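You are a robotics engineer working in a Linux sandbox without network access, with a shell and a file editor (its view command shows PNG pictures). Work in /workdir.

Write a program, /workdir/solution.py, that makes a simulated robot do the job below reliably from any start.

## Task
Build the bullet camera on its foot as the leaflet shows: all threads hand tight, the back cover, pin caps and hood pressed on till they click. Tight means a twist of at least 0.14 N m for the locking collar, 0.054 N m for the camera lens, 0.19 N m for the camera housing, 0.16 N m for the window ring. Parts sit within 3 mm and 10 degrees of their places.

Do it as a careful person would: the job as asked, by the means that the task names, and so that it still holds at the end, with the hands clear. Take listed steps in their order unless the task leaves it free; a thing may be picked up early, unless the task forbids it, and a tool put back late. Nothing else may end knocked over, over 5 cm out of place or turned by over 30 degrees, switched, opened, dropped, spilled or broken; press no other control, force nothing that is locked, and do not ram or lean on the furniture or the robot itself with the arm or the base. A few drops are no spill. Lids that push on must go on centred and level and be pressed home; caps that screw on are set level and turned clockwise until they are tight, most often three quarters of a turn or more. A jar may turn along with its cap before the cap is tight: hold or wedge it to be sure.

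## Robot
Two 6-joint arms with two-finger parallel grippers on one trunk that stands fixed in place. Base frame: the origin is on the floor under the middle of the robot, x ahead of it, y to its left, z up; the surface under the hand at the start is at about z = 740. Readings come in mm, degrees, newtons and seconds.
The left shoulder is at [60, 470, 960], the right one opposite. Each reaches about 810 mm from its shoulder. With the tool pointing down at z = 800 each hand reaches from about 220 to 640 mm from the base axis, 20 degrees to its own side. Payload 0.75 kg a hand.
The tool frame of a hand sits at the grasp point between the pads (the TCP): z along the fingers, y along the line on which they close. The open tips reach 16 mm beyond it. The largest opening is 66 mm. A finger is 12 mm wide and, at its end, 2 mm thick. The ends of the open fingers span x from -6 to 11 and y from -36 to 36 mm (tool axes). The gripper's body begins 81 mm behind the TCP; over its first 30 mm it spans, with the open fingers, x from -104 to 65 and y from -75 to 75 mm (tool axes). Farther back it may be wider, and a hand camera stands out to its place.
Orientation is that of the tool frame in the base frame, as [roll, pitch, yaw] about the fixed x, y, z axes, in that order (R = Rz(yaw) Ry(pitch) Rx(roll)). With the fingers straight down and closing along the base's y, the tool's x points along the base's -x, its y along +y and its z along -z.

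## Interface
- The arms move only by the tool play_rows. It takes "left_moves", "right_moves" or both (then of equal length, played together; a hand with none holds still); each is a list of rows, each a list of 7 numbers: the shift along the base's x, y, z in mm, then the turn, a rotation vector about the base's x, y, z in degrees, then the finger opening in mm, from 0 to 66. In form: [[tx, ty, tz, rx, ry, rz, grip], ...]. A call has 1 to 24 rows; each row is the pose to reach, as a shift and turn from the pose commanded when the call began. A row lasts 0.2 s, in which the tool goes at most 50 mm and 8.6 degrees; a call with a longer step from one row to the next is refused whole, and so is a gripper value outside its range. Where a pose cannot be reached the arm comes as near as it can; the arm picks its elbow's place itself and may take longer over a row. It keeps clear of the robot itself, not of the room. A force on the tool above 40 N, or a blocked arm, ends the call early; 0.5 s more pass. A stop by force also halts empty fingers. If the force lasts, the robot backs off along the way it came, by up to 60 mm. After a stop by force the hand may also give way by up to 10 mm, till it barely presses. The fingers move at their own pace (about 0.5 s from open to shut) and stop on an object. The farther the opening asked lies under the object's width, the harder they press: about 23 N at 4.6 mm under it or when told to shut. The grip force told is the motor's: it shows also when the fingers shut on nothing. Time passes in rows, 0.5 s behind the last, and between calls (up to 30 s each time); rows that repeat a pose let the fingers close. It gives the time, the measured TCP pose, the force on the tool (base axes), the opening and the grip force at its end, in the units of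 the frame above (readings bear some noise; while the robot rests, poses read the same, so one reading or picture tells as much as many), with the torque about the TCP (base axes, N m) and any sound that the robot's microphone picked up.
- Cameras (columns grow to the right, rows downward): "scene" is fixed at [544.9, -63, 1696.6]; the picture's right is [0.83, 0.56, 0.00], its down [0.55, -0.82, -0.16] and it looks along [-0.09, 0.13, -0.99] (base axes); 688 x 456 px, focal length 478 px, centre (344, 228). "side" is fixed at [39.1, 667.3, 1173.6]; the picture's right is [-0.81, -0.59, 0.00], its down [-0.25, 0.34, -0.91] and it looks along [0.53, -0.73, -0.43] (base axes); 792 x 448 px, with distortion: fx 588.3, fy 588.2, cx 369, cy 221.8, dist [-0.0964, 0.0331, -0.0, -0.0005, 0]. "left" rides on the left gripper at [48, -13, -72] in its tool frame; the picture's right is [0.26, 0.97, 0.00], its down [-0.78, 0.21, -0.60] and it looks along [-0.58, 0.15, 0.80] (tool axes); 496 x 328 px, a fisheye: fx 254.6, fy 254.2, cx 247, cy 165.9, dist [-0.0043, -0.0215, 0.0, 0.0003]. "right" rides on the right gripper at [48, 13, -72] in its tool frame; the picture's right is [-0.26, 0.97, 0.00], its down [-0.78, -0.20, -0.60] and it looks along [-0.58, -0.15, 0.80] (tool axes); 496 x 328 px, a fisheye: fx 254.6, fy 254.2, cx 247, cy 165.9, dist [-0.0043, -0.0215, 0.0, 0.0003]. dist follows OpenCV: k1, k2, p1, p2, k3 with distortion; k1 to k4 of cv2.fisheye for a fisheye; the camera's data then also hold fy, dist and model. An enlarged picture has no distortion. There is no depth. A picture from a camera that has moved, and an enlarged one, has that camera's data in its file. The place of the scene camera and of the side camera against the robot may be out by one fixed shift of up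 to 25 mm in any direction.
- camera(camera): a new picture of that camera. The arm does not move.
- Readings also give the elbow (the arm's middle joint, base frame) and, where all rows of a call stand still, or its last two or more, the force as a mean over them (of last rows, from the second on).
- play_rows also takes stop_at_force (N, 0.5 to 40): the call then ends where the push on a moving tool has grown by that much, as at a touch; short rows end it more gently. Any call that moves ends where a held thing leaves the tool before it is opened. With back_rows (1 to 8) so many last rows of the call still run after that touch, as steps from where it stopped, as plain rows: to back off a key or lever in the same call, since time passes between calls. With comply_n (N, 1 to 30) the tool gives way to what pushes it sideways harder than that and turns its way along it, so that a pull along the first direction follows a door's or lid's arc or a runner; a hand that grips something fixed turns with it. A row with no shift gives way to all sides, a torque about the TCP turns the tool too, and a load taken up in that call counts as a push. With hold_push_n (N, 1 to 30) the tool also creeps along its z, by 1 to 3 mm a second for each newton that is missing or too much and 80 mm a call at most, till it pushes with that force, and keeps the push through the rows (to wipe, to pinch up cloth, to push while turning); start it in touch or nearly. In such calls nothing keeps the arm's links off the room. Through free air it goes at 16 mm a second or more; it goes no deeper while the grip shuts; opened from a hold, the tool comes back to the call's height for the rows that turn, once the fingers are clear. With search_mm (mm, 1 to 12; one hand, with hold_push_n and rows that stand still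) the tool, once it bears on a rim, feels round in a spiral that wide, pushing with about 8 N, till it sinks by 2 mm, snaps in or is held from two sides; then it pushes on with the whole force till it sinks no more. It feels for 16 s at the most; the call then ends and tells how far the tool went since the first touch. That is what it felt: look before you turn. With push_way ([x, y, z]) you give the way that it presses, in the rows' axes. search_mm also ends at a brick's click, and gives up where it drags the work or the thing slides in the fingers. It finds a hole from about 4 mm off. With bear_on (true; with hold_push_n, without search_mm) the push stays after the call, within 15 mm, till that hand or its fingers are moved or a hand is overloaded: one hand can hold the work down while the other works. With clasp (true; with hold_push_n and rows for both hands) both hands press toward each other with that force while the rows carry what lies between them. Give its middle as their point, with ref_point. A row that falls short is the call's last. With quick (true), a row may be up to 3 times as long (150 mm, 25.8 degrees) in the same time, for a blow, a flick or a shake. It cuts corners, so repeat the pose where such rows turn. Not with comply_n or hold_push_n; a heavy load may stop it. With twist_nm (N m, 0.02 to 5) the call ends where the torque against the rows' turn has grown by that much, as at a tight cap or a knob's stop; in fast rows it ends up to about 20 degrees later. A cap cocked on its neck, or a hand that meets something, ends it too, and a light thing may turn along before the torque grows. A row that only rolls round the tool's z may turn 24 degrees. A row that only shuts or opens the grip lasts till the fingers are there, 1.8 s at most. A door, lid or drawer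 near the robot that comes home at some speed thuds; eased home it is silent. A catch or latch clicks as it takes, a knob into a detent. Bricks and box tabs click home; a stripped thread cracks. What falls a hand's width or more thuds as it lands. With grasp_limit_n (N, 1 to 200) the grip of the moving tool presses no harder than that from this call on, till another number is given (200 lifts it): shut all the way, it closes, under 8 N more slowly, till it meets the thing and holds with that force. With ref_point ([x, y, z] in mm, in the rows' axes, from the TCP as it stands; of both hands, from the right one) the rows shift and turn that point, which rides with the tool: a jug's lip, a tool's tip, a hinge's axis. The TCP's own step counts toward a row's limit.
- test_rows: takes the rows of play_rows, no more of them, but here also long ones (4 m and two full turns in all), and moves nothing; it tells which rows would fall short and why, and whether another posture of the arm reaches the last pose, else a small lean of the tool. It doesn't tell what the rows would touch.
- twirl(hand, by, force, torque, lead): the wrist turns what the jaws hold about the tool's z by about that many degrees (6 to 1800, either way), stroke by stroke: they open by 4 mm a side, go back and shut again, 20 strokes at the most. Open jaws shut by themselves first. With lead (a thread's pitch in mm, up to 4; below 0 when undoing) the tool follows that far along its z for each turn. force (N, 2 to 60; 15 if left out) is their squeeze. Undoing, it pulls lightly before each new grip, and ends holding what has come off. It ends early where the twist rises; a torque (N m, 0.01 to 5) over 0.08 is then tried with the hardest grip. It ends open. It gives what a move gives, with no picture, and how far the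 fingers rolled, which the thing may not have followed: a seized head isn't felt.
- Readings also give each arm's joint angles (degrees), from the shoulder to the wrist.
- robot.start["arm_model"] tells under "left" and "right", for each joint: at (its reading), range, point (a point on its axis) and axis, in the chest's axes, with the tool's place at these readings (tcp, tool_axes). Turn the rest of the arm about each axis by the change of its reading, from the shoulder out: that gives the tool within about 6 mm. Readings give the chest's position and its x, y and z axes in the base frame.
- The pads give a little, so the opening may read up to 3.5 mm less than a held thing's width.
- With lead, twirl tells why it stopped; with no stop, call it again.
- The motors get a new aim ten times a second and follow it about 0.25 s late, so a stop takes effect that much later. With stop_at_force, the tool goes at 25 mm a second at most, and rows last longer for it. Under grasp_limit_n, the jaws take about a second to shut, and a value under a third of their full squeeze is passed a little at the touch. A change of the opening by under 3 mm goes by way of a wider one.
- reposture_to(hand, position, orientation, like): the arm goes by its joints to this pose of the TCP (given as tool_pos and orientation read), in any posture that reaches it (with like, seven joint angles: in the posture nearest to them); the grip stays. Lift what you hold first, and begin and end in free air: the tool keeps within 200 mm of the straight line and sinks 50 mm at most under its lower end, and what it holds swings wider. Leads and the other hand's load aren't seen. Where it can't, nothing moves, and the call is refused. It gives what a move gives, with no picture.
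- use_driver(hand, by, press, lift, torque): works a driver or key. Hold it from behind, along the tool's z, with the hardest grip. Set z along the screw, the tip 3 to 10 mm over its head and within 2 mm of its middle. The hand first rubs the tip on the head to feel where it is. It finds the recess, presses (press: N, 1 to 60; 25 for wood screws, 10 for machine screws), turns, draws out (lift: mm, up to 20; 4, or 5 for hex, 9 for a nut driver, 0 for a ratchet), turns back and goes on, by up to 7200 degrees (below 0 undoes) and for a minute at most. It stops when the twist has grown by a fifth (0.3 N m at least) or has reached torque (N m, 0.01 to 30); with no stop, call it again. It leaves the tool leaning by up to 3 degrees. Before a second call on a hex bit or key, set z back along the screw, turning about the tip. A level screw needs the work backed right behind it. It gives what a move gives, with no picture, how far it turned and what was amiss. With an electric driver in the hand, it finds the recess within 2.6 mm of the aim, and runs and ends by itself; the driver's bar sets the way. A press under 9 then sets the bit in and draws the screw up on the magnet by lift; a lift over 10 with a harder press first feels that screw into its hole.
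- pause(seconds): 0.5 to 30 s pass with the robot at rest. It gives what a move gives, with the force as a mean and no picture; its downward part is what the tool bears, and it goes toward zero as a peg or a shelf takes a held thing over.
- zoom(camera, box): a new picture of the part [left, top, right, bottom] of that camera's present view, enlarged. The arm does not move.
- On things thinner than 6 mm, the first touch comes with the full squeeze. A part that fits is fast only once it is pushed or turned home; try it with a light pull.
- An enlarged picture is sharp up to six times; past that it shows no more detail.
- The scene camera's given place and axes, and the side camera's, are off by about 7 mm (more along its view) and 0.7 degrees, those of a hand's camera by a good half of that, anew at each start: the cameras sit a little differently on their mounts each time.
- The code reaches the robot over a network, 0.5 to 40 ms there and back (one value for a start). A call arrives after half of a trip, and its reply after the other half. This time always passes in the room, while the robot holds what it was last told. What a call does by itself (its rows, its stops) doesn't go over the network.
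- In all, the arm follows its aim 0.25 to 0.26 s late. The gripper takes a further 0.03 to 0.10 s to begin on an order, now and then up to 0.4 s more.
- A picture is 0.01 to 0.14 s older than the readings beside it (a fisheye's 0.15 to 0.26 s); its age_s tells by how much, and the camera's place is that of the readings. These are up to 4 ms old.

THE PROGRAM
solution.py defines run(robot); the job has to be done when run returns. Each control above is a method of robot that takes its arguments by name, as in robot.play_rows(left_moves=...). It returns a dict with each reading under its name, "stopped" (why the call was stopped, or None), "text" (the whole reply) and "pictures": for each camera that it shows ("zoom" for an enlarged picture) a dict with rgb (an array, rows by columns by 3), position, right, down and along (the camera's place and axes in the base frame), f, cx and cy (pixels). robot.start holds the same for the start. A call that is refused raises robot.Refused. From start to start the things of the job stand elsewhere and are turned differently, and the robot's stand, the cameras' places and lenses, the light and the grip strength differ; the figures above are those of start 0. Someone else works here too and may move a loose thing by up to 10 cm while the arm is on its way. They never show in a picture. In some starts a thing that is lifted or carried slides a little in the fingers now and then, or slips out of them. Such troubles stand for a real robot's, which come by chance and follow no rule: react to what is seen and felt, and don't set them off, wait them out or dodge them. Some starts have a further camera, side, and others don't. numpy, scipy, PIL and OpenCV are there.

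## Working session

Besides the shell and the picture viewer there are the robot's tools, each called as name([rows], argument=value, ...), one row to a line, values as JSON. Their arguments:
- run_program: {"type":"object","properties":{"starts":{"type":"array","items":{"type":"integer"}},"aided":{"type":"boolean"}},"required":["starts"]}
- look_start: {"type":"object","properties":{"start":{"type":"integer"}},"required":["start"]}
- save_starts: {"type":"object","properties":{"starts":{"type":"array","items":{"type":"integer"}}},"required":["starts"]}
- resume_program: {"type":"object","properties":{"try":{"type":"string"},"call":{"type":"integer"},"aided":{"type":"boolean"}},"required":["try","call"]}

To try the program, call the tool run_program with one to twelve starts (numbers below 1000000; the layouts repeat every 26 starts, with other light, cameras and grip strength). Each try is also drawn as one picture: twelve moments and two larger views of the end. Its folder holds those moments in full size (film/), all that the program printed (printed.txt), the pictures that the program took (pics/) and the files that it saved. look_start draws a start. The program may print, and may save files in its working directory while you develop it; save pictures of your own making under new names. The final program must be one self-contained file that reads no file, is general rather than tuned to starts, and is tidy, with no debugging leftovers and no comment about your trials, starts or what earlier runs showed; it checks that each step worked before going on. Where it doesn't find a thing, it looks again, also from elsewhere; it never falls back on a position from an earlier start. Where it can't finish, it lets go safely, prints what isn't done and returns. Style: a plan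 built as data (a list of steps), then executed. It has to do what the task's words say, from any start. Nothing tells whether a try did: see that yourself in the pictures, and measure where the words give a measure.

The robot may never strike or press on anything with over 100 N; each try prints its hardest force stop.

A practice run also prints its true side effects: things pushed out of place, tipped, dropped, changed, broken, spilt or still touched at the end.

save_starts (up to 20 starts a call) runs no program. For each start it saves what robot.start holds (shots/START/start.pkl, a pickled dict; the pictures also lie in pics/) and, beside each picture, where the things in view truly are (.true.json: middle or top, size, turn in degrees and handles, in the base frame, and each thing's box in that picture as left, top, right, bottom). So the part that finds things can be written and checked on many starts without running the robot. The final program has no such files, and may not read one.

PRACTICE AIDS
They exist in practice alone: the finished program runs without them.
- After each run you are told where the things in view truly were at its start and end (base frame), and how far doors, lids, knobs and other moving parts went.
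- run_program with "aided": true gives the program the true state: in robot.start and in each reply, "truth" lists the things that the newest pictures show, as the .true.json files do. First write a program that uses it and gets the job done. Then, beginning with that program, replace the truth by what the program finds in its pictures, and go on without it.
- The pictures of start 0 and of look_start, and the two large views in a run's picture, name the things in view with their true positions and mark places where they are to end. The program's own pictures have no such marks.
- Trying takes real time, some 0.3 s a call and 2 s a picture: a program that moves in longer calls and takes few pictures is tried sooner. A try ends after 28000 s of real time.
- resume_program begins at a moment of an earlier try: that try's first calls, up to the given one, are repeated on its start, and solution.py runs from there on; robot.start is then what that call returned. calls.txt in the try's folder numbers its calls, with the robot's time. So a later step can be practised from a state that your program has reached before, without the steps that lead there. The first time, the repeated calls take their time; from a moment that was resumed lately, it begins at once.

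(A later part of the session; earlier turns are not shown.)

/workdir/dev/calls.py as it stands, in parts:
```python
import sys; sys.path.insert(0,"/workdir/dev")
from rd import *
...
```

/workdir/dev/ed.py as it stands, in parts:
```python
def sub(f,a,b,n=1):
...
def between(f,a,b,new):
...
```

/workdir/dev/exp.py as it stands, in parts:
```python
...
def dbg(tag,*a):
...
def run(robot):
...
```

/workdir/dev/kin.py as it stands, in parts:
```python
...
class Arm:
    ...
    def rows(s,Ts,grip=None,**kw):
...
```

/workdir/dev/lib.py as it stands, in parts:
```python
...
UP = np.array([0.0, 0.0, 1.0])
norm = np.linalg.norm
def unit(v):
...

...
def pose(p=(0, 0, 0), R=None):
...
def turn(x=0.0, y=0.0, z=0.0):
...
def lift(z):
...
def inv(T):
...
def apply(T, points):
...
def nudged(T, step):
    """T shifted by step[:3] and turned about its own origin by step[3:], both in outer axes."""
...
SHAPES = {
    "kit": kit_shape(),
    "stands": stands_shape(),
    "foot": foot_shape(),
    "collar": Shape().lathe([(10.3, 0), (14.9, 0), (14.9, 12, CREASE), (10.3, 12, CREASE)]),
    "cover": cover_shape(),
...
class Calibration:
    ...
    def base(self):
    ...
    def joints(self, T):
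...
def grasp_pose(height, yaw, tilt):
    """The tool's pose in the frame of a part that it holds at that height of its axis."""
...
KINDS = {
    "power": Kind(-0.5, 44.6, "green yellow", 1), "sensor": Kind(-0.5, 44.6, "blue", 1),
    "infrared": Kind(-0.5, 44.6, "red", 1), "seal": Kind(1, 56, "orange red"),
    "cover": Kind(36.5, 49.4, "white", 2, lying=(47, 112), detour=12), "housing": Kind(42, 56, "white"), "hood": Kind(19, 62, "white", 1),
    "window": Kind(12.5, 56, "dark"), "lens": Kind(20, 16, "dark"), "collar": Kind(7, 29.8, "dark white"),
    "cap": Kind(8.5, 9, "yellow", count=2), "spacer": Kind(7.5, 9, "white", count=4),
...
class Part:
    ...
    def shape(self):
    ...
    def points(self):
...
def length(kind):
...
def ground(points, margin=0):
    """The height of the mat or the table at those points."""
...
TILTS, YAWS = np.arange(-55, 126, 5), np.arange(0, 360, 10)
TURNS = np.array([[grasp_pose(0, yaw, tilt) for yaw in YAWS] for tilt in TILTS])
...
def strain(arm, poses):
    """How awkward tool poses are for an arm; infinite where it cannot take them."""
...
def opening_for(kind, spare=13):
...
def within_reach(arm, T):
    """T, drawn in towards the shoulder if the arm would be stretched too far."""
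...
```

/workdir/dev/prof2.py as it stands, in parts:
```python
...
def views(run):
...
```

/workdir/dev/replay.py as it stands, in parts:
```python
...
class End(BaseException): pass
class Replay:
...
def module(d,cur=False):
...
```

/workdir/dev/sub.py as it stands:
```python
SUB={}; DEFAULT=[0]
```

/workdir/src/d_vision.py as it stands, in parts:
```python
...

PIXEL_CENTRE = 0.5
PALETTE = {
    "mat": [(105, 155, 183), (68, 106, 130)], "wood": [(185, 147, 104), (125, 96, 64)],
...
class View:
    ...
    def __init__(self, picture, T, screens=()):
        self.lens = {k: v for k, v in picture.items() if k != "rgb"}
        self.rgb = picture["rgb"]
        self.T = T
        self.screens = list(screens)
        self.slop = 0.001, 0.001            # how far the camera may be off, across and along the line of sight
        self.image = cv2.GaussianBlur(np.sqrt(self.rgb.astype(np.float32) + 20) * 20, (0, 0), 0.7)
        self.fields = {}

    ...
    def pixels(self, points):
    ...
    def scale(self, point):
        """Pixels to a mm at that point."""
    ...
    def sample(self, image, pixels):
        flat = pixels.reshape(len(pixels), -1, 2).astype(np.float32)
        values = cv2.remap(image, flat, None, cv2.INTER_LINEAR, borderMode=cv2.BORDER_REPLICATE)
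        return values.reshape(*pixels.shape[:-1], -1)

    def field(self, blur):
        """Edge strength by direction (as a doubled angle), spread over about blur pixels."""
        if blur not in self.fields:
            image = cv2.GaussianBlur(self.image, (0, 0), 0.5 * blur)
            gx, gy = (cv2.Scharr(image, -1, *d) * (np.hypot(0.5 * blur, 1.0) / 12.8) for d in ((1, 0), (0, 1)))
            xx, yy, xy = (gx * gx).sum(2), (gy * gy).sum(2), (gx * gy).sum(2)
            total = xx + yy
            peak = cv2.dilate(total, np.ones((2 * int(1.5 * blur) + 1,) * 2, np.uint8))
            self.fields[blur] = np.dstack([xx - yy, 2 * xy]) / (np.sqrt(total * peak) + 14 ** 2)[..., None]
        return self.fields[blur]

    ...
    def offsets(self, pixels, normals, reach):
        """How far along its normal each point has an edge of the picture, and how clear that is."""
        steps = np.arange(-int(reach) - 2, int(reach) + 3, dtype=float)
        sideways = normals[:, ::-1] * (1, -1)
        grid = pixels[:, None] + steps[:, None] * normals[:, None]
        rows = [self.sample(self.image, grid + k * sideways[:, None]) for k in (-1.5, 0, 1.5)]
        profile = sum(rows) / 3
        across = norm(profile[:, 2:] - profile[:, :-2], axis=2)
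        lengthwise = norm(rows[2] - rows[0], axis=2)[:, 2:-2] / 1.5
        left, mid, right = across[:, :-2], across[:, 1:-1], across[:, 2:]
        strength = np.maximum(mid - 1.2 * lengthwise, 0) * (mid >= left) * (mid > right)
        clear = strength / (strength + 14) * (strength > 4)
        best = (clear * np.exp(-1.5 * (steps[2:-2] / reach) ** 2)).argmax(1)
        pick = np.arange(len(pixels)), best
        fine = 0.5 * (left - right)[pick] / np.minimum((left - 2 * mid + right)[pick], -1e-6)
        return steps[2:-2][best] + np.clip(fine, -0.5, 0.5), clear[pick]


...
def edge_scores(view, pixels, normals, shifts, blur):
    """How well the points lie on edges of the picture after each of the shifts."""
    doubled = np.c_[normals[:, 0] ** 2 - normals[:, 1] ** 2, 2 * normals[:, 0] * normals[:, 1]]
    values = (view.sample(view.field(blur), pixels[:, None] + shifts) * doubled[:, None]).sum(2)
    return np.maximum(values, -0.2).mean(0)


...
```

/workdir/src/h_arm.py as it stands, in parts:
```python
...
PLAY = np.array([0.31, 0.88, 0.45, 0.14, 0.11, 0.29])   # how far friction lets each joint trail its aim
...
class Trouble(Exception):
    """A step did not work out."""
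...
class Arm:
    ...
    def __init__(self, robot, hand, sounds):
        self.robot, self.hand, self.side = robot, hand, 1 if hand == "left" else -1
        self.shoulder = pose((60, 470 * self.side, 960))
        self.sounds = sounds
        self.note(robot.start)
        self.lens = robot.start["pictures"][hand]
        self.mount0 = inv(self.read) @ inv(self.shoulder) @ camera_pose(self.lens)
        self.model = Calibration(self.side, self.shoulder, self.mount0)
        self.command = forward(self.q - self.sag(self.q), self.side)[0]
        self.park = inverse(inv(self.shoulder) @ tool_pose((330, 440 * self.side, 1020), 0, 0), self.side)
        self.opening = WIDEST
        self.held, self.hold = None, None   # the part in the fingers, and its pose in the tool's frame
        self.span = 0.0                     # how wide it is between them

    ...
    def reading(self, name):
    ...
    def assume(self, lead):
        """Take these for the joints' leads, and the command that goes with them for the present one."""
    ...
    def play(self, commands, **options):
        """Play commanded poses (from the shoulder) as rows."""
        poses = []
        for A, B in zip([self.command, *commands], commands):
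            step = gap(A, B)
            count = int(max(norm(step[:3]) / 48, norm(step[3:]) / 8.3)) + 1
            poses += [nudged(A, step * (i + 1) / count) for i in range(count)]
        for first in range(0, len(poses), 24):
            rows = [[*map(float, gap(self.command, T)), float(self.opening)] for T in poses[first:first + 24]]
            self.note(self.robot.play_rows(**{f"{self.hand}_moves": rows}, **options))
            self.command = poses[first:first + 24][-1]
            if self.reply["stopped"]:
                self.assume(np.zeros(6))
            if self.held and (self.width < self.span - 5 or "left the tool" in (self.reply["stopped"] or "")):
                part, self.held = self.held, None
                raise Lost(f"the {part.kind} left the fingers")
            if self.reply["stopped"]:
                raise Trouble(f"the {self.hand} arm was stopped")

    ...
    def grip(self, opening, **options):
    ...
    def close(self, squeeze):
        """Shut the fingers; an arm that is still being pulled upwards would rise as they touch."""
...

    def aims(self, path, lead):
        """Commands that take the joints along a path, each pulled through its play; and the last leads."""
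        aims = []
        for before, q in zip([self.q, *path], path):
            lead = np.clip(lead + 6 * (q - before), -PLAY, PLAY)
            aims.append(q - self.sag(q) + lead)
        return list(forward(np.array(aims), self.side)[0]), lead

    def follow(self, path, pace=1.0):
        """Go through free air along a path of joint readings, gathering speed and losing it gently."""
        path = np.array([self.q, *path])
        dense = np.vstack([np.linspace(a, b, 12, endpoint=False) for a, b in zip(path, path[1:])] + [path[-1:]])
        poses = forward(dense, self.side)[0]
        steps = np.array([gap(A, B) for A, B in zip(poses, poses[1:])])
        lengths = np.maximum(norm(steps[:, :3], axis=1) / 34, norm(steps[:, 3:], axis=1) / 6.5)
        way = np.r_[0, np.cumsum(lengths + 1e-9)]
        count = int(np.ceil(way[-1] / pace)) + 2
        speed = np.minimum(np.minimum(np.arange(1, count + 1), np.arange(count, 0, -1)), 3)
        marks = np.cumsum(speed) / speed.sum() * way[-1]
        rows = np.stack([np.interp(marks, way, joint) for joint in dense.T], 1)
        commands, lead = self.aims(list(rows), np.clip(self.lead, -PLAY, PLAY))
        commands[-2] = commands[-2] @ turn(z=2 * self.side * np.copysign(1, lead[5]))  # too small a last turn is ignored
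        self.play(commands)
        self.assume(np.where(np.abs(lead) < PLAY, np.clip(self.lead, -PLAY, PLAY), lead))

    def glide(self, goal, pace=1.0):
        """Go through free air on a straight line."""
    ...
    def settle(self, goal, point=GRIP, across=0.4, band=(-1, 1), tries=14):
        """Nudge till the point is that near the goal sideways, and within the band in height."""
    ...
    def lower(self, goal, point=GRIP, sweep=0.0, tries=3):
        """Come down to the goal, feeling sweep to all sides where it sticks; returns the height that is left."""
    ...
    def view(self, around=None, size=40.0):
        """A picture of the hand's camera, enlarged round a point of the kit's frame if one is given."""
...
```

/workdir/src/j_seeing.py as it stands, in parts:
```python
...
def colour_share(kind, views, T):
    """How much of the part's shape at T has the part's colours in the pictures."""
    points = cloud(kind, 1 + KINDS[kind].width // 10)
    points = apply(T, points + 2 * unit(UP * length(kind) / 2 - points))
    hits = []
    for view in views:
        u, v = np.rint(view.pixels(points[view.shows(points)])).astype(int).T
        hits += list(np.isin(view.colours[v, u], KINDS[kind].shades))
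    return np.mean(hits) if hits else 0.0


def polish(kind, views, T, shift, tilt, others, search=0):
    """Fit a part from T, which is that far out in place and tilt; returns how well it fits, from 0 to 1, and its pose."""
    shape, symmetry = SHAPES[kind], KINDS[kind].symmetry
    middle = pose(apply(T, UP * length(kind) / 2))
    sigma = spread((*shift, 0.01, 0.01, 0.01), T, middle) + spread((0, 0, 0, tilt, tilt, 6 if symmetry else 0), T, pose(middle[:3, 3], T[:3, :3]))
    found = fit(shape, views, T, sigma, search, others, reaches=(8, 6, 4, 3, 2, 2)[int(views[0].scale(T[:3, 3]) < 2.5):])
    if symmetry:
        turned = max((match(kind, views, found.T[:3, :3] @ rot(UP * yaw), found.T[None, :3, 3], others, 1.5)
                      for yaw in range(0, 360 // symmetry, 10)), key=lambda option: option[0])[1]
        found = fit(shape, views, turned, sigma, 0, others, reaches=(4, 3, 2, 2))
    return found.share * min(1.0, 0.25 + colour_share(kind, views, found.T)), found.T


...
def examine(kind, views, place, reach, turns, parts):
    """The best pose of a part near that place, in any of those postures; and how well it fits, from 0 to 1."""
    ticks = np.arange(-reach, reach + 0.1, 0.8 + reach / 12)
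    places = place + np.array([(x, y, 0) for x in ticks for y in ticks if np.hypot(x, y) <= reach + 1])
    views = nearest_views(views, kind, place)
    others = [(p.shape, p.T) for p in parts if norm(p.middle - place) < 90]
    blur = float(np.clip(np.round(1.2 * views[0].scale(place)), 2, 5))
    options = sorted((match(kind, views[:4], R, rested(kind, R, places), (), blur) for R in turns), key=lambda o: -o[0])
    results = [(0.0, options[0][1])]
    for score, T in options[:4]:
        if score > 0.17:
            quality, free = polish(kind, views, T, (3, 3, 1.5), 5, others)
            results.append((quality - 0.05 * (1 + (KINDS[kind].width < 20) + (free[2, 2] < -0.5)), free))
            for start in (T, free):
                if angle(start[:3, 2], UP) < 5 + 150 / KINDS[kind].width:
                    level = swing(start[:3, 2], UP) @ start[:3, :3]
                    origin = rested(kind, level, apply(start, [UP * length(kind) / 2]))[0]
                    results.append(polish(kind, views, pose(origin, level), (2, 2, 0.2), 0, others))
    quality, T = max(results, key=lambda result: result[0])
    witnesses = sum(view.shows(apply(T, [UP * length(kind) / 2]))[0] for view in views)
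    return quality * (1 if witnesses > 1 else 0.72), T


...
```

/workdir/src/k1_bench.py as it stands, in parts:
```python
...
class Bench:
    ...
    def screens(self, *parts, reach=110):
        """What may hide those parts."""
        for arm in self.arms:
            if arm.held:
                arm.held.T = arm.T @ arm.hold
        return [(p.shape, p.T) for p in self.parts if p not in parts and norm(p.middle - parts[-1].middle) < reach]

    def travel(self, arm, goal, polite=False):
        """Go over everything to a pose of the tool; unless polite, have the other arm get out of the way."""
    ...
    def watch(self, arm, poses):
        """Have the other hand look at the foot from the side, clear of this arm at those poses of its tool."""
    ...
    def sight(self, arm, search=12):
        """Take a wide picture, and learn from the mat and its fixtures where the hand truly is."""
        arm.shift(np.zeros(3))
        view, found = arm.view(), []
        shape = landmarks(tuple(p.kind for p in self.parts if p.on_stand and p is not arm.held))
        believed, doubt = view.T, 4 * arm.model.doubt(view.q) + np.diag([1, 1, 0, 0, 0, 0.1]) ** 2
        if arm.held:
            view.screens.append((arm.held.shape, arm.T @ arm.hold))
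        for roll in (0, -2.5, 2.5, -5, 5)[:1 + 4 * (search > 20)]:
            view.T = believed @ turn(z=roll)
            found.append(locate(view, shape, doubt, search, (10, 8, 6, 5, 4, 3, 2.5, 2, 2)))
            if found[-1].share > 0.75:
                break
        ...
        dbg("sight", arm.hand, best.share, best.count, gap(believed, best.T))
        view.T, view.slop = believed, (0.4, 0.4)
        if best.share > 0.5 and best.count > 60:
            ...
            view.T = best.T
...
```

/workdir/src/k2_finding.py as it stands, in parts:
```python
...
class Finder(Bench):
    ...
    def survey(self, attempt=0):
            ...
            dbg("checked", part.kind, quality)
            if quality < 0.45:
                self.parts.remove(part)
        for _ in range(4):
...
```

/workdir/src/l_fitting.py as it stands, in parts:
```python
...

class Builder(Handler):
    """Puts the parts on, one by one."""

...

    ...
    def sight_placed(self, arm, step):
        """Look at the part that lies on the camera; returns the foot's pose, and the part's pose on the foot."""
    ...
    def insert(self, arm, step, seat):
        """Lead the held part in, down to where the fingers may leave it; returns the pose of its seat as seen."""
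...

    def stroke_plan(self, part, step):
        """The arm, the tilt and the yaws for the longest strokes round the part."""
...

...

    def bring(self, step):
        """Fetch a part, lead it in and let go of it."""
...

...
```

```bash
cd /workdir
python - <<'E'
import sys; sys.path.insert(0,'dev')
from ed import *
f='src/h_arm.py'
sub(f,"        self.park = inverse","        self.steady = self.command          # the same, but left alone when the joints' leads are guessed anew\n        self.park = inverse")
sub(f,"            self.command = poses[first:first + 24][-1]\n","            self.steady = nudged(self.steady, np.array(rows[-1][:6]))\n            self.command = poses[first:first + 24][-1]\n")
sub(f,"                self.assume(np.zeros(6))\n","                self.command = self.steady = self.read\n")
f='src/l_fitting.py'
between(f,'    def stroke_plan(','    def bring(','''    def stroke_plan(self, step):
        """The longest strokes round the placed part that an arm can make with ease."""
        terrain, options = self.terrain(self.placed), []
        poses = pose(self.site[:3, 3]) @ lift(step.seat + KINDS[step.kind].height) @ TURNS
        for arm, (tilt, row) in itertools.product(self.arms, zip(TILTS, poses)):
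            if 10 <= tilt <= 45:
                costs = np.maximum(strain(arm, row), strain(arm, lift(14) @ row))
                fine = costs < 4.2
                room = terrain.room(row[fine], opening_for(step.kind, 9))
                costs[fine] += 3 * (room < 3)
                fine[fine] = room > 0
                for first, count in itertools.product(np.flatnonzero(fine), range(4, 12)):
                    span = (first - np.arange(count + 1)) % len(YAWS)
                    if fine[span].all():
                        worth = count - 0.7 * costs[span].mean() - 0.7 * costs[span].max() - (tilt / 25) ** 2
                        options.append((worth, arm, tilt, YAWS[first], YAWS[first] - 10 * count))
        if not options:
            raise Trouble(f"no hand can turn the {step.kind}")
        return Strokes(step, *max(options, key=lambda option: option[0])[1:])

    def screw(self, step):
        """Turn the placed part in strokes till it sinks no more and the fingers slip on it."""
        part, height, strokes = self.placed, KINDS[step.kind].height, self.stroke_plan(step)
        arm, point, advance = strokes.arm, apply(part.T, UP * height), strokes.advance
        dbg("strokes", arm.hand, strokes.tilt, strokes.yaws[0], strokes.yaws[-1])
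        arm.opening = opening_for(step.kind, 9)
        self.travel(arm, strokes.tools(point + 12 * UP)[0])
        self.watch(arm, strokes.tools(point))
        strokes.rehearse(point + 12 * UP)
        arm.glide(strokes.tools(point + 3 * UP)[0])
        before, made, idle = np.inf, 0, 0
        for _ in range(20):
            foot, placed = self.sight_placed(arm, step)
            left = placed[2, 3] - step.seat
            part.T = self.site @ lift(placed[2, 3])
            idle = idle + made * advance if before - left < 0.4 * made * advance else 0
            dbg("thread", left, idle)
            if idle > 0.7 and left < 0.5 or idle > 1.5 and left < 1.2 or idle > 3:
                break
            depths = np.clip(np.arange(0, 0.8, advance), 0, max(left, 0))
            before, made = left, sum(strokes.make(apply(foot @ placed, UP * (height - depth))) for depth in depths)
        arm.glide(within_reach(arm, lift(length(part.kind) - height + 15) @ arm.T))
        if left > 1.2 or idle < 0.7:
            raise Trouble(f"the {part.kind} does not run down its thread")

''')
sub(f,'class Builder(Handler):','''class Strokes:
    """Turns a part about its upright axis with a leaning hand.

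    The foot is loose in its nest, so a stroke must never rise. It is rehearsed in free air, piece
    by piece, and each piece is trimmed by what it missed; on the part it runs a little lower.
    """

    def __init__(self, step, arm, tilt, first, last):
        self.step, self.arm, self.tilt = step, arm, tilt
        self.yaws = np.linspace(first, last, (first - last) // 7 + 2)
        self.advance = 0.85 * step.pitch * (first - last) / 360
        self.trims = np.zeros((4, 3))

    def tools(self, point):
        return np.array([pose(point) @ grasp_pose(0, yaw, self.tilt) for yaw in self.yaws])

    def swing(self, point, gripping):
        """One swing forward; returns the share of it that was made."""
        arm = self.arm
        path = arm.model.joints(self.tools(point))
        turning = path[:, 1].argmin()
        cuts = np.unique([0, len(path) - 1] + [cut for cut in (min(turning, 3), turning) if 1 < cut < len(path) - 2])
        commands, _ = arm.aims(list(path), PLAY * np.sign(path[1] - path[0]), path[0])
        arm.command = arm.steady
        for first, last, trim in zip(cuts, cuts[1:], self.trims):
            shift = pose(arm.model.base[:3, :3].T @ (trim - 2.5 * gripping * UP))
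            arm.play([shift @ command for command in commands[first + 1:last + 1]])
            miss = arm.miss(point)
            dbg("swing", gripping, first, last, -miss, trim, arm.width, arm.reading("moment")[2])
            trim += np.r_[0.3 * miss[:2], min(miss[2] + 1, 0)] if gripping else 0.8 * miss
            if gripping and miss[2] < -3:
                break
        return last / cuts[-1]

    def swing_back(self, point):
        tools, trim = self.tools(point)[::-1], self.trims[-1]
        tools[:, :3, 3] += np.linspace(0, 1, len(tools))[:, None] * trim
        path = self.arm.model.joints(tools)
        self.arm.follow(list(path[min(norm(path - self.arm.q, axis=1).argmin() + 1, len(path) - 1):]), pace=1.2)
        trim += 0.5 * np.clip(self.arm.miss(point), -3, 3)

    def rehearse(self, point):
        self.arm.steady = self.arm.command
        for _ in range(2):
            self.swing(point, gripping=False)
            self.swing_back(point)

    def make(self, point):
        """Grip the part at that point of its axis, turn it and swing back; returns the share of a stroke that was made."""
        arm, kind, share = self.arm, self.step.kind, 0
        if not arm.settle(point, across=1.3, band=(-1.2, 1.2)):
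            raise Trouble(f"the fingers do not get to the {kind}")
        arm.close(self.step.squeeze)
        if abs(arm.width - KINDS[kind].width) < 3.5 and abs(arm.miss(point)[2]) < 4:
            share = self.swing(point, gripping=True)
        arm.grip(opening_for(kind, 9))
        if share:
            self.swing_back(point)
        return share


class Builder(Handler):''')
sub('src/h_arm.py','def aims(self, path, lead):','def aims(self, path, lead, start):')
sub('src/h_arm.py','zip([self.q, *path], path):\n            lead','zip([start, *path], path):\n            lead')
sub('src/h_arm.py','self.aims(list(rows), np.clip(self.lead, -PLAY, PLAY))','self.aims(list(rows), np.clip(self.lead, -PLAY, PLAY), self.q)')
# memory
f='src/d_vision.py'
sub(f,"self.image = cv2.GaussianBlur(np.sqrt(self.rgb.astype(np.float32) + 20) * 20, (0, 0), 0.7)","self.image = np.int16(cv2.GaussianBlur(np.sqrt(self.rgb.astype(np.float32) + 20) * 20, (0, 0), 0.7) * FINE)")
sub(f,"PIXEL_CENTRE = 0.5\n","PIXEL_CENTRE, FINE = 0.5, 64                # pictures are kept as whole numbers, in steps of 1 / FINE\n")
sub(f,"return values.reshape(*pixels.shape[:-1], -1)","return np.float32(values.reshape(*pixels.shape[:-1], -1))")
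sub(f,"image = cv2.GaussianBlur(self.image, (0, 0), 0.5 * blur)","image = cv2.GaussianBlur(np.float32(self.image) / FINE, (0, 0), 0.5 * blur)")
sub(f,"self.fields[blur] = np.dstack([xx - yy, 2 * xy]) / (np.sqrt(total * peak) + 14 ** 2)[..., None]","self.fields[blur] = np.int16(FINE ** 2 * np.dstack([xx - yy, 2 * xy]) / (np.sqrt(total * peak) + 14 ** 2)[..., None])")
sub(f,"rows = [self.sample(self.image, grid + k * sideways[:, None]) for","rows = [self.sample(self.image, grid + k * sideways[:, None]) / FINE for")
sub(f,"* doubled[:, None]).sum(2)\n","* doubled[:, None]).sum(2) / FINE ** 2\n")
sub('src/k1_bench.py',"view.T, view.slop = believed, (0.4, 0.4)","view.T, view.slop, view.fields = believed, (0.4, 0.4), {}")
f='src/j_seeing.py'
sub(f,"points + 2 * unit(UP * length(kind) / 2 - points))","points + (2 if KINDS[kind].width < 20 else 0.8) * unit(UP * length(kind) / 2 - points))")
sub(f,"reaches=(8, 6, 4, 3, 2, 2)[int(views[0].scale(T[:3, 3]) < 2.5):])","reaches=(8, 6, 4, 3, 2, 2)[0 if near else 1:])")
sub(f,"    shape, symmetry = SHAPES[kind], KINDS[kind].symmetry\n    middle","    shape, symmetry, near = SHAPES[kind], KINDS[kind].symmetry, views[0].lens.get(\"model\") != \"fisheye\"\n    middle")
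sub(f,"min(1.0, 0.25 + colour_share(","min(1.0, (0.55 if near else 0.25) + colour_share(")
sub(f,"    others = [(p.shape, p.T) for p in parts if norm(p.middle - place) < 90]","    others = [(p.shape, p.T) for p in parts if norm(p.middle - place) < 90] + [(SHAPES[\"kit\"], pose())] * bool(ground(place, -10))")
sub(f,'''    for score, T in options[:4]:
''','''    middle = lift(length(kind) / 2)
    flipped = [(score, T @ middle @ turn(x=180) @ inv(middle)) for score, T in options[:2] if kind in ("cap", "lens") and T[2, 2] < 0.5]
    for score, T in options[:4] + flipped:
''')
sub('src/k2_finding.py','''            if quality < 0.45:
                self.parts.remove''','''            if quality < 0.38:
                self.parts.remove''')
sub('src/k1_bench.py','''        return [(p.shape, p.T) for p in self.parts if p not in parts and norm(p.middle - parts[-1].middle) < reach]''','''        near = [(p.shape, p.T) for p in self.parts if p not in parts and norm(p.middle - parts[-1].middle) < reach]
        return near + [(SHAPES["kit"], pose())] * bool(parts[-1].points[:, 2].min() < -3)''')
E
python dev/build.py dev/exp.py dev/x_f.py; python - <<'E'
import sys; sys.path.insert(0,"/workdir/dev")
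from replay import *
d='/workdir/runs/035_start4'; m=module(d,True)
def hook(n):
    if n>156: raise End('')
try: m.run(Replay(d,hook))
except End as e: print(e)
print(''.join(l for l in open('log.txt') if not l.startswith('sight')).replace('[0. 0. 0. 0. 0. 0.]','')); import resource; print(resource.getrusage(0).ru_maxrss)
E
```

```text
===== -1 survey t 0.0 call 0 cpu 1 real 0 rss 100
Traceback (most recent call last):
  File "/workdir/solution.py", line 2336, in run
    try: run2(Spy(robot))
         ~~~~^^^^^^^^^^^^
  File "/workdir/solution.py", line 2347, in run2
    stamp(-1,'survey'); b.find_kit(); b.survey(); log('missing',b.missing())
                                      ~~~~~~~~^^
  File "/workdir/solution.py", line 1639, in survey
    views, mistaken = [view for arm in self.arms for view in self.look_round(arm, stray)], []
                                                             ~~~~~~~~~~~~~~~^^^^^^^^^^^^
  File "/workdir/solution.py", line 1594, in look_round
    arm.sight_fingers()
    ~~~~~~~~~~~~~~~~~^^
  File "/workdir/solution.py", line 1026, in sight_fingers
    view = self.view(apply(self.T, (0, 0, -2)), 50)
  File "/workdir/solution.py", line 1011, in view
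    picture = self.robot.zoom(camera=self.hand, box=box)["pictures"]["zoom"]
              ~~~~~~~~~~~~~~~^^^^^^^^^^^^^^^^^^^^^^^^^^^
  File "/workdir/solution.py", line 2309, in call
    r=getattr(s.r,name)(**kw); s.n+=1; s.last={**s.last,**r}
  File "/workdir/dev/replay.py", line 24, in call
    return s.fill(n,r)
           ~~~~~~^^^^^
  File "/workdir/dev/replay.py", line 16, in fill
    f=glob.glob(f'{s.d}/pics/{n:03d}_{c}*.png') or glob.glob(f'{s.d}/pics/{n:03d}_*.png'); p['rgb']=cv2.imread(f[0])[...,::-1].copy()
                                                                                                               ~^^^
IndexError: list index out of range


135236
```

```bash
cd /workdir && ls && wc -l src/* dev/*.py && ls runs | tail -8 && ls runs/035_start4 | head -30 && ls runs/035_start4/pics | head -30
```

```text
__pycache__
dev
pics
runs
shots
solution.py
src
start0
    94 src/a_maths.py
   164 src/b_shapes.py
   105 src/c_parts.py
   207 src/d_vision.py
    60 src/e_kinematics.py
    94 src/f_calibration.py
    46 src/g_gripper.py
   255 src/h_arm.py
   110 src/i_bench.py
   114 src/j_planning.py
   199 src/j_seeing.py
    78 src/k1_bench.py
   103 src/k2_finding.py
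   172 src/k3_handling.py
   371 src/l_fitting.py
    50 src/m_plan.py
    12 src/z_run.py
     8 dev/build.py
    51 dev/cal1.py
     9 dev/calls.py
    34 dev/col1.py
    17 dev/det1.py
    21 dev/det2.py
    18 dev/det3.py
    22 dev/draw.py
     4 dev/ed.py
    83 dev/exp.py
    31 dev/fing1.py
    55 dev/fing2.py
    29 dev/fitplay.py
    39 dev/held1.py
   115 dev/kin.py
    29 dev/kin2.py
    46 dev/kin3.py
    32 dev/lead1.py
    20 dev/lead2.py
  2252 dev/lib.py
    44 dev/loc1.py
    12 dev/m1.py
    14 dev/mont.py
    57 dev/plan1.py
    40 dev/plant.py
    18 dev/plot.py
    27 dev/prof.py
    18 dev/prof2.py
    13 dev/rd.py
    34 dev/replay.py
    47 dev/resid.py
    19 dev/ser.py
    11 dev/show.py
     1 dev/sub.py
    26 dev/sv.py
    10 dev/tab.py
     8 dev/x_a.py
    11 dev/x_b.py
    34 dev/x_base.py
    16 dev/x_c.py
    16 dev/x_d.py
    13 dev/x_f.py
    26 dev/x_play.py
    48 dev/x_s.py
  5712 total
033_start40
034_start0
034_start4
034_start6
034_start8
035_start0
035_start4
035_start8
calls.pkl
calls.txt
film
film.png
log.txt
pics
printed.txt
solution.py
start.pkl
v001_inspected.jpg
v002_inspected.jpg
v003_inspected.jpg
v004_inspected.jpg
v005_inspected.jpg
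v006_inspected.jpg
v007_inspected.jpg
v008_inspected.jpg
v009_inspected.jpg
v010_inspected.jpg
v011_inspected.jpg
v012_inspected.jpg
v013_inspected.jpg
v014_inspected.jpg
v015_inspected.jpg
v016_inspected.jpg
v017_inspected.jpg
v018_inspected.jpg
v019_seen.jpg
v020_held.jpg
v021_seen.jpg
000_left.json
000_left.png
000_right.json
000_right.png
000_scene.json
000_scene.png
000_side.json
000_side.png
004_left.json
004_left.png
006_right.json
006_right.png
007_scene.json
007_scene.png
013_zoom.json
013_zoom.png
015_left.json
015_left.png
019_zoom.json
019_zoom.png
021_left.json
021_left.png
024_left.json
024_left.png
028_left.json
028_left.png
031_left.json
031_left.png
035_left.json
035_left.png
```

```bash
cd /workdir && cat dev/build.py dev/exp.py dev/x_f.py dev/sub.py dev/replay.py dev/lg.sh dev/ed.py
```

```text
import sys,glob,os
src=sorted(glob.glob('/workdir/src/*.py'))
def cat(files): return '\n\n'.join(open(f).read().rstrip()+'\n' for f in files)
lib=[f for f in src if not os.path.basename(f).startswith('z_')]
open('/workdir/dev/lib.py','w').write(cat(lib))
if len(sys.argv)>1:
    extra=[f for f in src if os.path.basename(f).startswith('z_')] if sys.argv[1]=='final' else sys.argv[1:]
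    open('/workdir/solution.py','w').write(cat(lib+extra))


# ---- dev helpers
import pickle,sys,time,traceback
np.set_printoptions(linewidth=200,suppress=True,precision=2)
G={}
NAME={'sealing ring':'seal','power board':'power','sensor board':'sensor','infrared board':'infrared','short spacer':'spacer','locking collar':'collar','back cover':'cover','camera lens':'lens','pin cap':'cap','camera housing':'housing','window ring':'window','sun hood':'hood'}
def log(*a):
    with open('log.txt','a') as f: print(*[round(float(x),2) if isinstance(x,float) else x for x in a],file=f)
_n=[0]
def snap(view,items,name='',others=()):
    im=np.ascontiguousarray(view.rgb.copy())
    for k,(s,T) in enumerate(items):
        p,t,g=view.edges_of(s,T,[o for j,o in enumerate(items) if j!=k]+list(others))
        if not len(p): continue
        u,n=view.normals(apply(T,p),t@T[:3,:3].T); o,c=view.offsets(u,n,2)
        for q,oo,cc in zip(u,o,c):
            cv2.circle(im,(int(round(q[0]*8)),int(round(q[1]*8))),5,(0,255,0) if cc>0 and abs(oo)<1.3 else (255,0,255),-1,cv2.LINE_AA,3)
    if not hasattr(view,'num'):
        _n[0]+=1; view.num=_n[0]; view.name=name
        with open('views.pkl','ab') as f: pickle.dump((_n[0],name,dict(view.lens,rgb=cv2.imencode('.jpg',view.rgb,[1,97])[1]),view.T,getattr(view,'q',None),getattr(view,'width',None),[T for s,T in view.screens],[(p.kind,p.T,p.fitted) for p in G['b'].parts] if 'b' in G else []),f)
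    cv2.imwrite(f'v{view.num:03d}_{view.name}.jpg',im[...,::-1],[1,90])
    return view.num
def truth_of(reply,K):
    out=[]
    for t in reply.get('truth',[]):
        if t['name'] in NAME:
            n=NAME[t['name']]; out.append((n,pose(np.array(t['centre'])-K-UP*t['size'][2]/2)@turn(z=t['yaw']+90),t['tilt']))
    return out
def tru(kind,near):
    b=G['b']
    if b.K is None: return ''
    L=[(norm(T[:3,3]-near),'%.0f %.0f %.1f y%.0f t%d'%(*T[:3,3],yaw_of(T),t)) for n,T,t in truth_of({'truth':b.robot.truths},b.K) if n==kind]
    return 'TRUE '+min(L)[1] if L else ''
def dbg(tag,*a):
    b=G.get('b')
    if a and isinstance(a[-1],list) and a[-1] and isinstance(a[-1][0],View):
        what,f,T,views=a; shape=SHAPES[what] if isinstance(what,str) else what; ns=[]
        for view,sh in zip(views,f.shifts):
            view.items=getattr(view,'items',[])+[(shape,f.T if tag=='stack' else pose(sh)@f.T)]; ns.append(snap(view,view.items,tag))
        log(f'{tag} v{ns[0]}',what if isinstance(what,str) else '','%.2f/%d'%(f.share,f.count),gap(T,f.T).round(1),'at',f.T[:3,3].round(1),'tilt %.1f'%angle(f.T[:3,2],UP),tru(what,f.T[:3,3]) if isinstance(what,str) else f.shifts[-1].round(1))
    elif tag=='plan':
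        l=a[0]; G_=inv(l.part.T)@l.tool; log('plan',l.part.kind,l.part.middle.round(),'tilt %.0f'%angle(l.part.T[:3,2],UP),'cost %.1f'%l.cost,l.arm.hand,'lean %.0f grasp %.0f'%(angle(l.tool[:3,2],-UP),angle(G_[:3,2],-UP)*np.sign(-G_[2,0])),'w',l.width,l.opening,'LAST' if l.last else 'to %s t%.0f'%(l.goal[:3,3].round(),angle(l.goal[:3,2],UP)),'t',b.robot.last.get('time'))
    elif tag=='found':
        for p in a: log('found',p.kind,'q%.2f'%p.quality,p.middle.round(),'t%.0f y%.0f'%(angle(p.T[:3,2],UP),yaw_of(p.T)),tru(p.kind,p.T[:3,3]))
    else: log(tag,*[tru(x.kind,x.T[:3,3]) if isinstance(x,Part) else x for x in a])
def kit_origin(robot):
    if 'truth' not in robot.start: return None
    return np.array([t for t in robot.start['truth'] if t['name']=='sensor board'][0]['centre'])-[395,255,763]+[530,20,750.]
def lean(r): return {**{k:v for k,v in r.items() if k not in('pictures','text')},'pictures':{c:{k:v for k,v in p.items() if k!='rgb'} for c,p in (r.get('pictures') or {}).items()}}
class Spy:
    def __init__(s,robot): s.r=robot; s.start=s.last=robot.start; s.Refused=robot.Refused; s.n=0; s.truths=list(robot.start.get('truth',[])); pickle.dump(lean(robot.start),open('start.pkl','wb'))
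    def __getattr__(s,name):
        def call(**kw):
            r=getattr(s.r,name)(**kw); s.n+=1; s.last={**s.last,**r}
            if r.get('truth'):
                new=r['truth']; many=('short spacer','pin cap')
                s.truths=new+[t for t in s.truths if not any(u['name']==t['name'] and (t['name'] not in many or norm(np.subtract(u['centre'],t['centre']))<6) for u in new)][:40]
            if r.get('heard'): log('HEARD',r['heard'])
            if r.get('stopped'): log('STOPPED',r['stopped'])
            with open('calls.pkl','ab') as f: pickle.dump((s.n,name,kw,lean(r)),f)
            return r
        return call
def _ck():
    import types
    m=types.ModuleType('ck'); sys.modules['ck']=m
    for n,c in list(globals().items()):
        if isinstance(c,type) and c.__module__ in(__name__,'ck'):
            c.__module__='ck'; setattr(m,n,c)
def save(b,tag):
    _ck(); r=b.robot; b.calls=r.n; b.robot=None
    for a in b.arms: a.robot=None
    pickle.dump(b,open(f'ck_{tag}.pkl','wb')); b.robot=r
    for a in b.arms: a.robot=r
    log('CHECKPOINT',tag,'call',r.n,'t',r.last.get('time'))
def restore(robot,f):
    _ck(); b=pickle.load(open('/workdir/runs/'+f,'rb')); b.robot=robot; robot.n=getattr(b,'calls',0); G['b']=b
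    for a in b.arms: a.robot=robot
    b.site=getattr(b,'site',pose())
    return b
def run(robot):
    try: run2(Spy(robot))
    except Exception: log(traceback.format_exc())
import os,resource
START=int(os.getcwd().split('start')[-1])
exec(open('/workdir/dev/sub.py').read())
def run2(robot):
    b=Builder(robot); G['b']=b; b.K=kit_origin(robot); t0=time.time()
    def stamp(*a): log('=====',*a,'t',robot.last.get('time'),'call',robot.n,'cpu %.0f real %.0f rss %d'%(time.process_time(),time.time()-t0,resource.getrusage(0).ru_maxrss/1000))
    try:
        stamp(-1,'survey'); b.find_kit(); b.survey(); log('missing',b.missing())
        for i in SUB.get(START,DEFAULT):
            stamp(i,PLAN[i].kind); carry_out(b,PLAN[i])
        log('DONE')
    except Trouble as e: log('GAVE UP',e)
    leave(b); stamp(99,'end')
SUB={}; DEFAULT=[0]
"""replay.py RUNDIR [cur] : run that try's solution (or the present one) on its recorded replies, in /tmp/rp_startN"""
import sys,os,pickle,glob,cv2,shutil
class End(BaseException): pass
class Replay:
    class Refused(Exception): pass
    def __init__(s,d,hook=None):
        s.d=d; s.calls=[]; s.i=0; s.hook=hook
        with open(d+'/calls.pkl','rb') as h:
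            while True:
                try: s.calls.append(pickle.load(h))
                except EOFError: break
        s.start=s.fill(0,pickle.load(open(d+'/start.pkl','rb')))
    def fill(s,n,r):
        r=dict(r); r['pictures']={c:dict(p) for c,p in r['pictures'].items()}
        for c,p in r['pictures'].items():
            f=glob.glob(f'{s.d}/pics/{n:03d}_{c}*.png') or glob.glob(f'{s.d}/pics/{n:03d}_*.png'); p['rgb']=cv2.imread(f[0])[...,::-1].copy()
        return r
    def __getattr__(s,name):
        def call(**kw):
            if s.i>=len(s.calls): raise End('end of record')
            n,nm,k,r=s.calls[s.i]; s.i+=1
            if nm!=name: raise End(f'call {n}: {name} instead of {nm}')
            if s.hook: s.hook(n)
            return s.fill(n,r)
        return call
def module(d,cur=False):
    import types
    w='/tmp/rp_start'+d.split('start')[-1]; shutil.rmtree(w,True); os.makedirs(w); os.chdir(w)
    f='/workdir/solution.py' if cur else d+'/solution.py'; m=types.ModuleType('sol'); sys.modules['sol']=m
    exec(compile(open(f).read(),f,'exec'),m.__dict__); return m
if __name__=='__main__':
    d='/workdir/runs/'+sys.argv[1]; m=module(d,len(sys.argv)>2)
    try: m.run(Replay(d))
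    except End as e: print(e)
#!/bin/bash
# lg.sh DIR FROM TO [filter-out regex] : compact log between steps
awk -v a="$2" -v b="$3" '/^=====/{on=($2>=a&&$2<b)} on' /workdir/runs/$1/log.txt | grep -Ev "${4:-^(sight|lower|settled|stroke |stack|checked)}" | grep -v '^ *[~^]*$' | sed 's/  */ /g; s/\[ /[/g; s/ \]/]/g; s/\[-\?0\. -\?0\. -\?0\. -\?0\. -\?0\. -\?0\.\] //' | cut -c1-170
def sub(f,a,b,n=1):
    s=open(f).read(); assert a in s,(f,a); open(f,'w').write(s.replace(a,b) if n==0 else s.replace(a,b,n))
def between(f,a,b,new):
    s=open(f).read(); i=s.index(a); j=s.index(b,i) if b else len(s); open(f,'w').write(s[:i]+new+s[j:])
```

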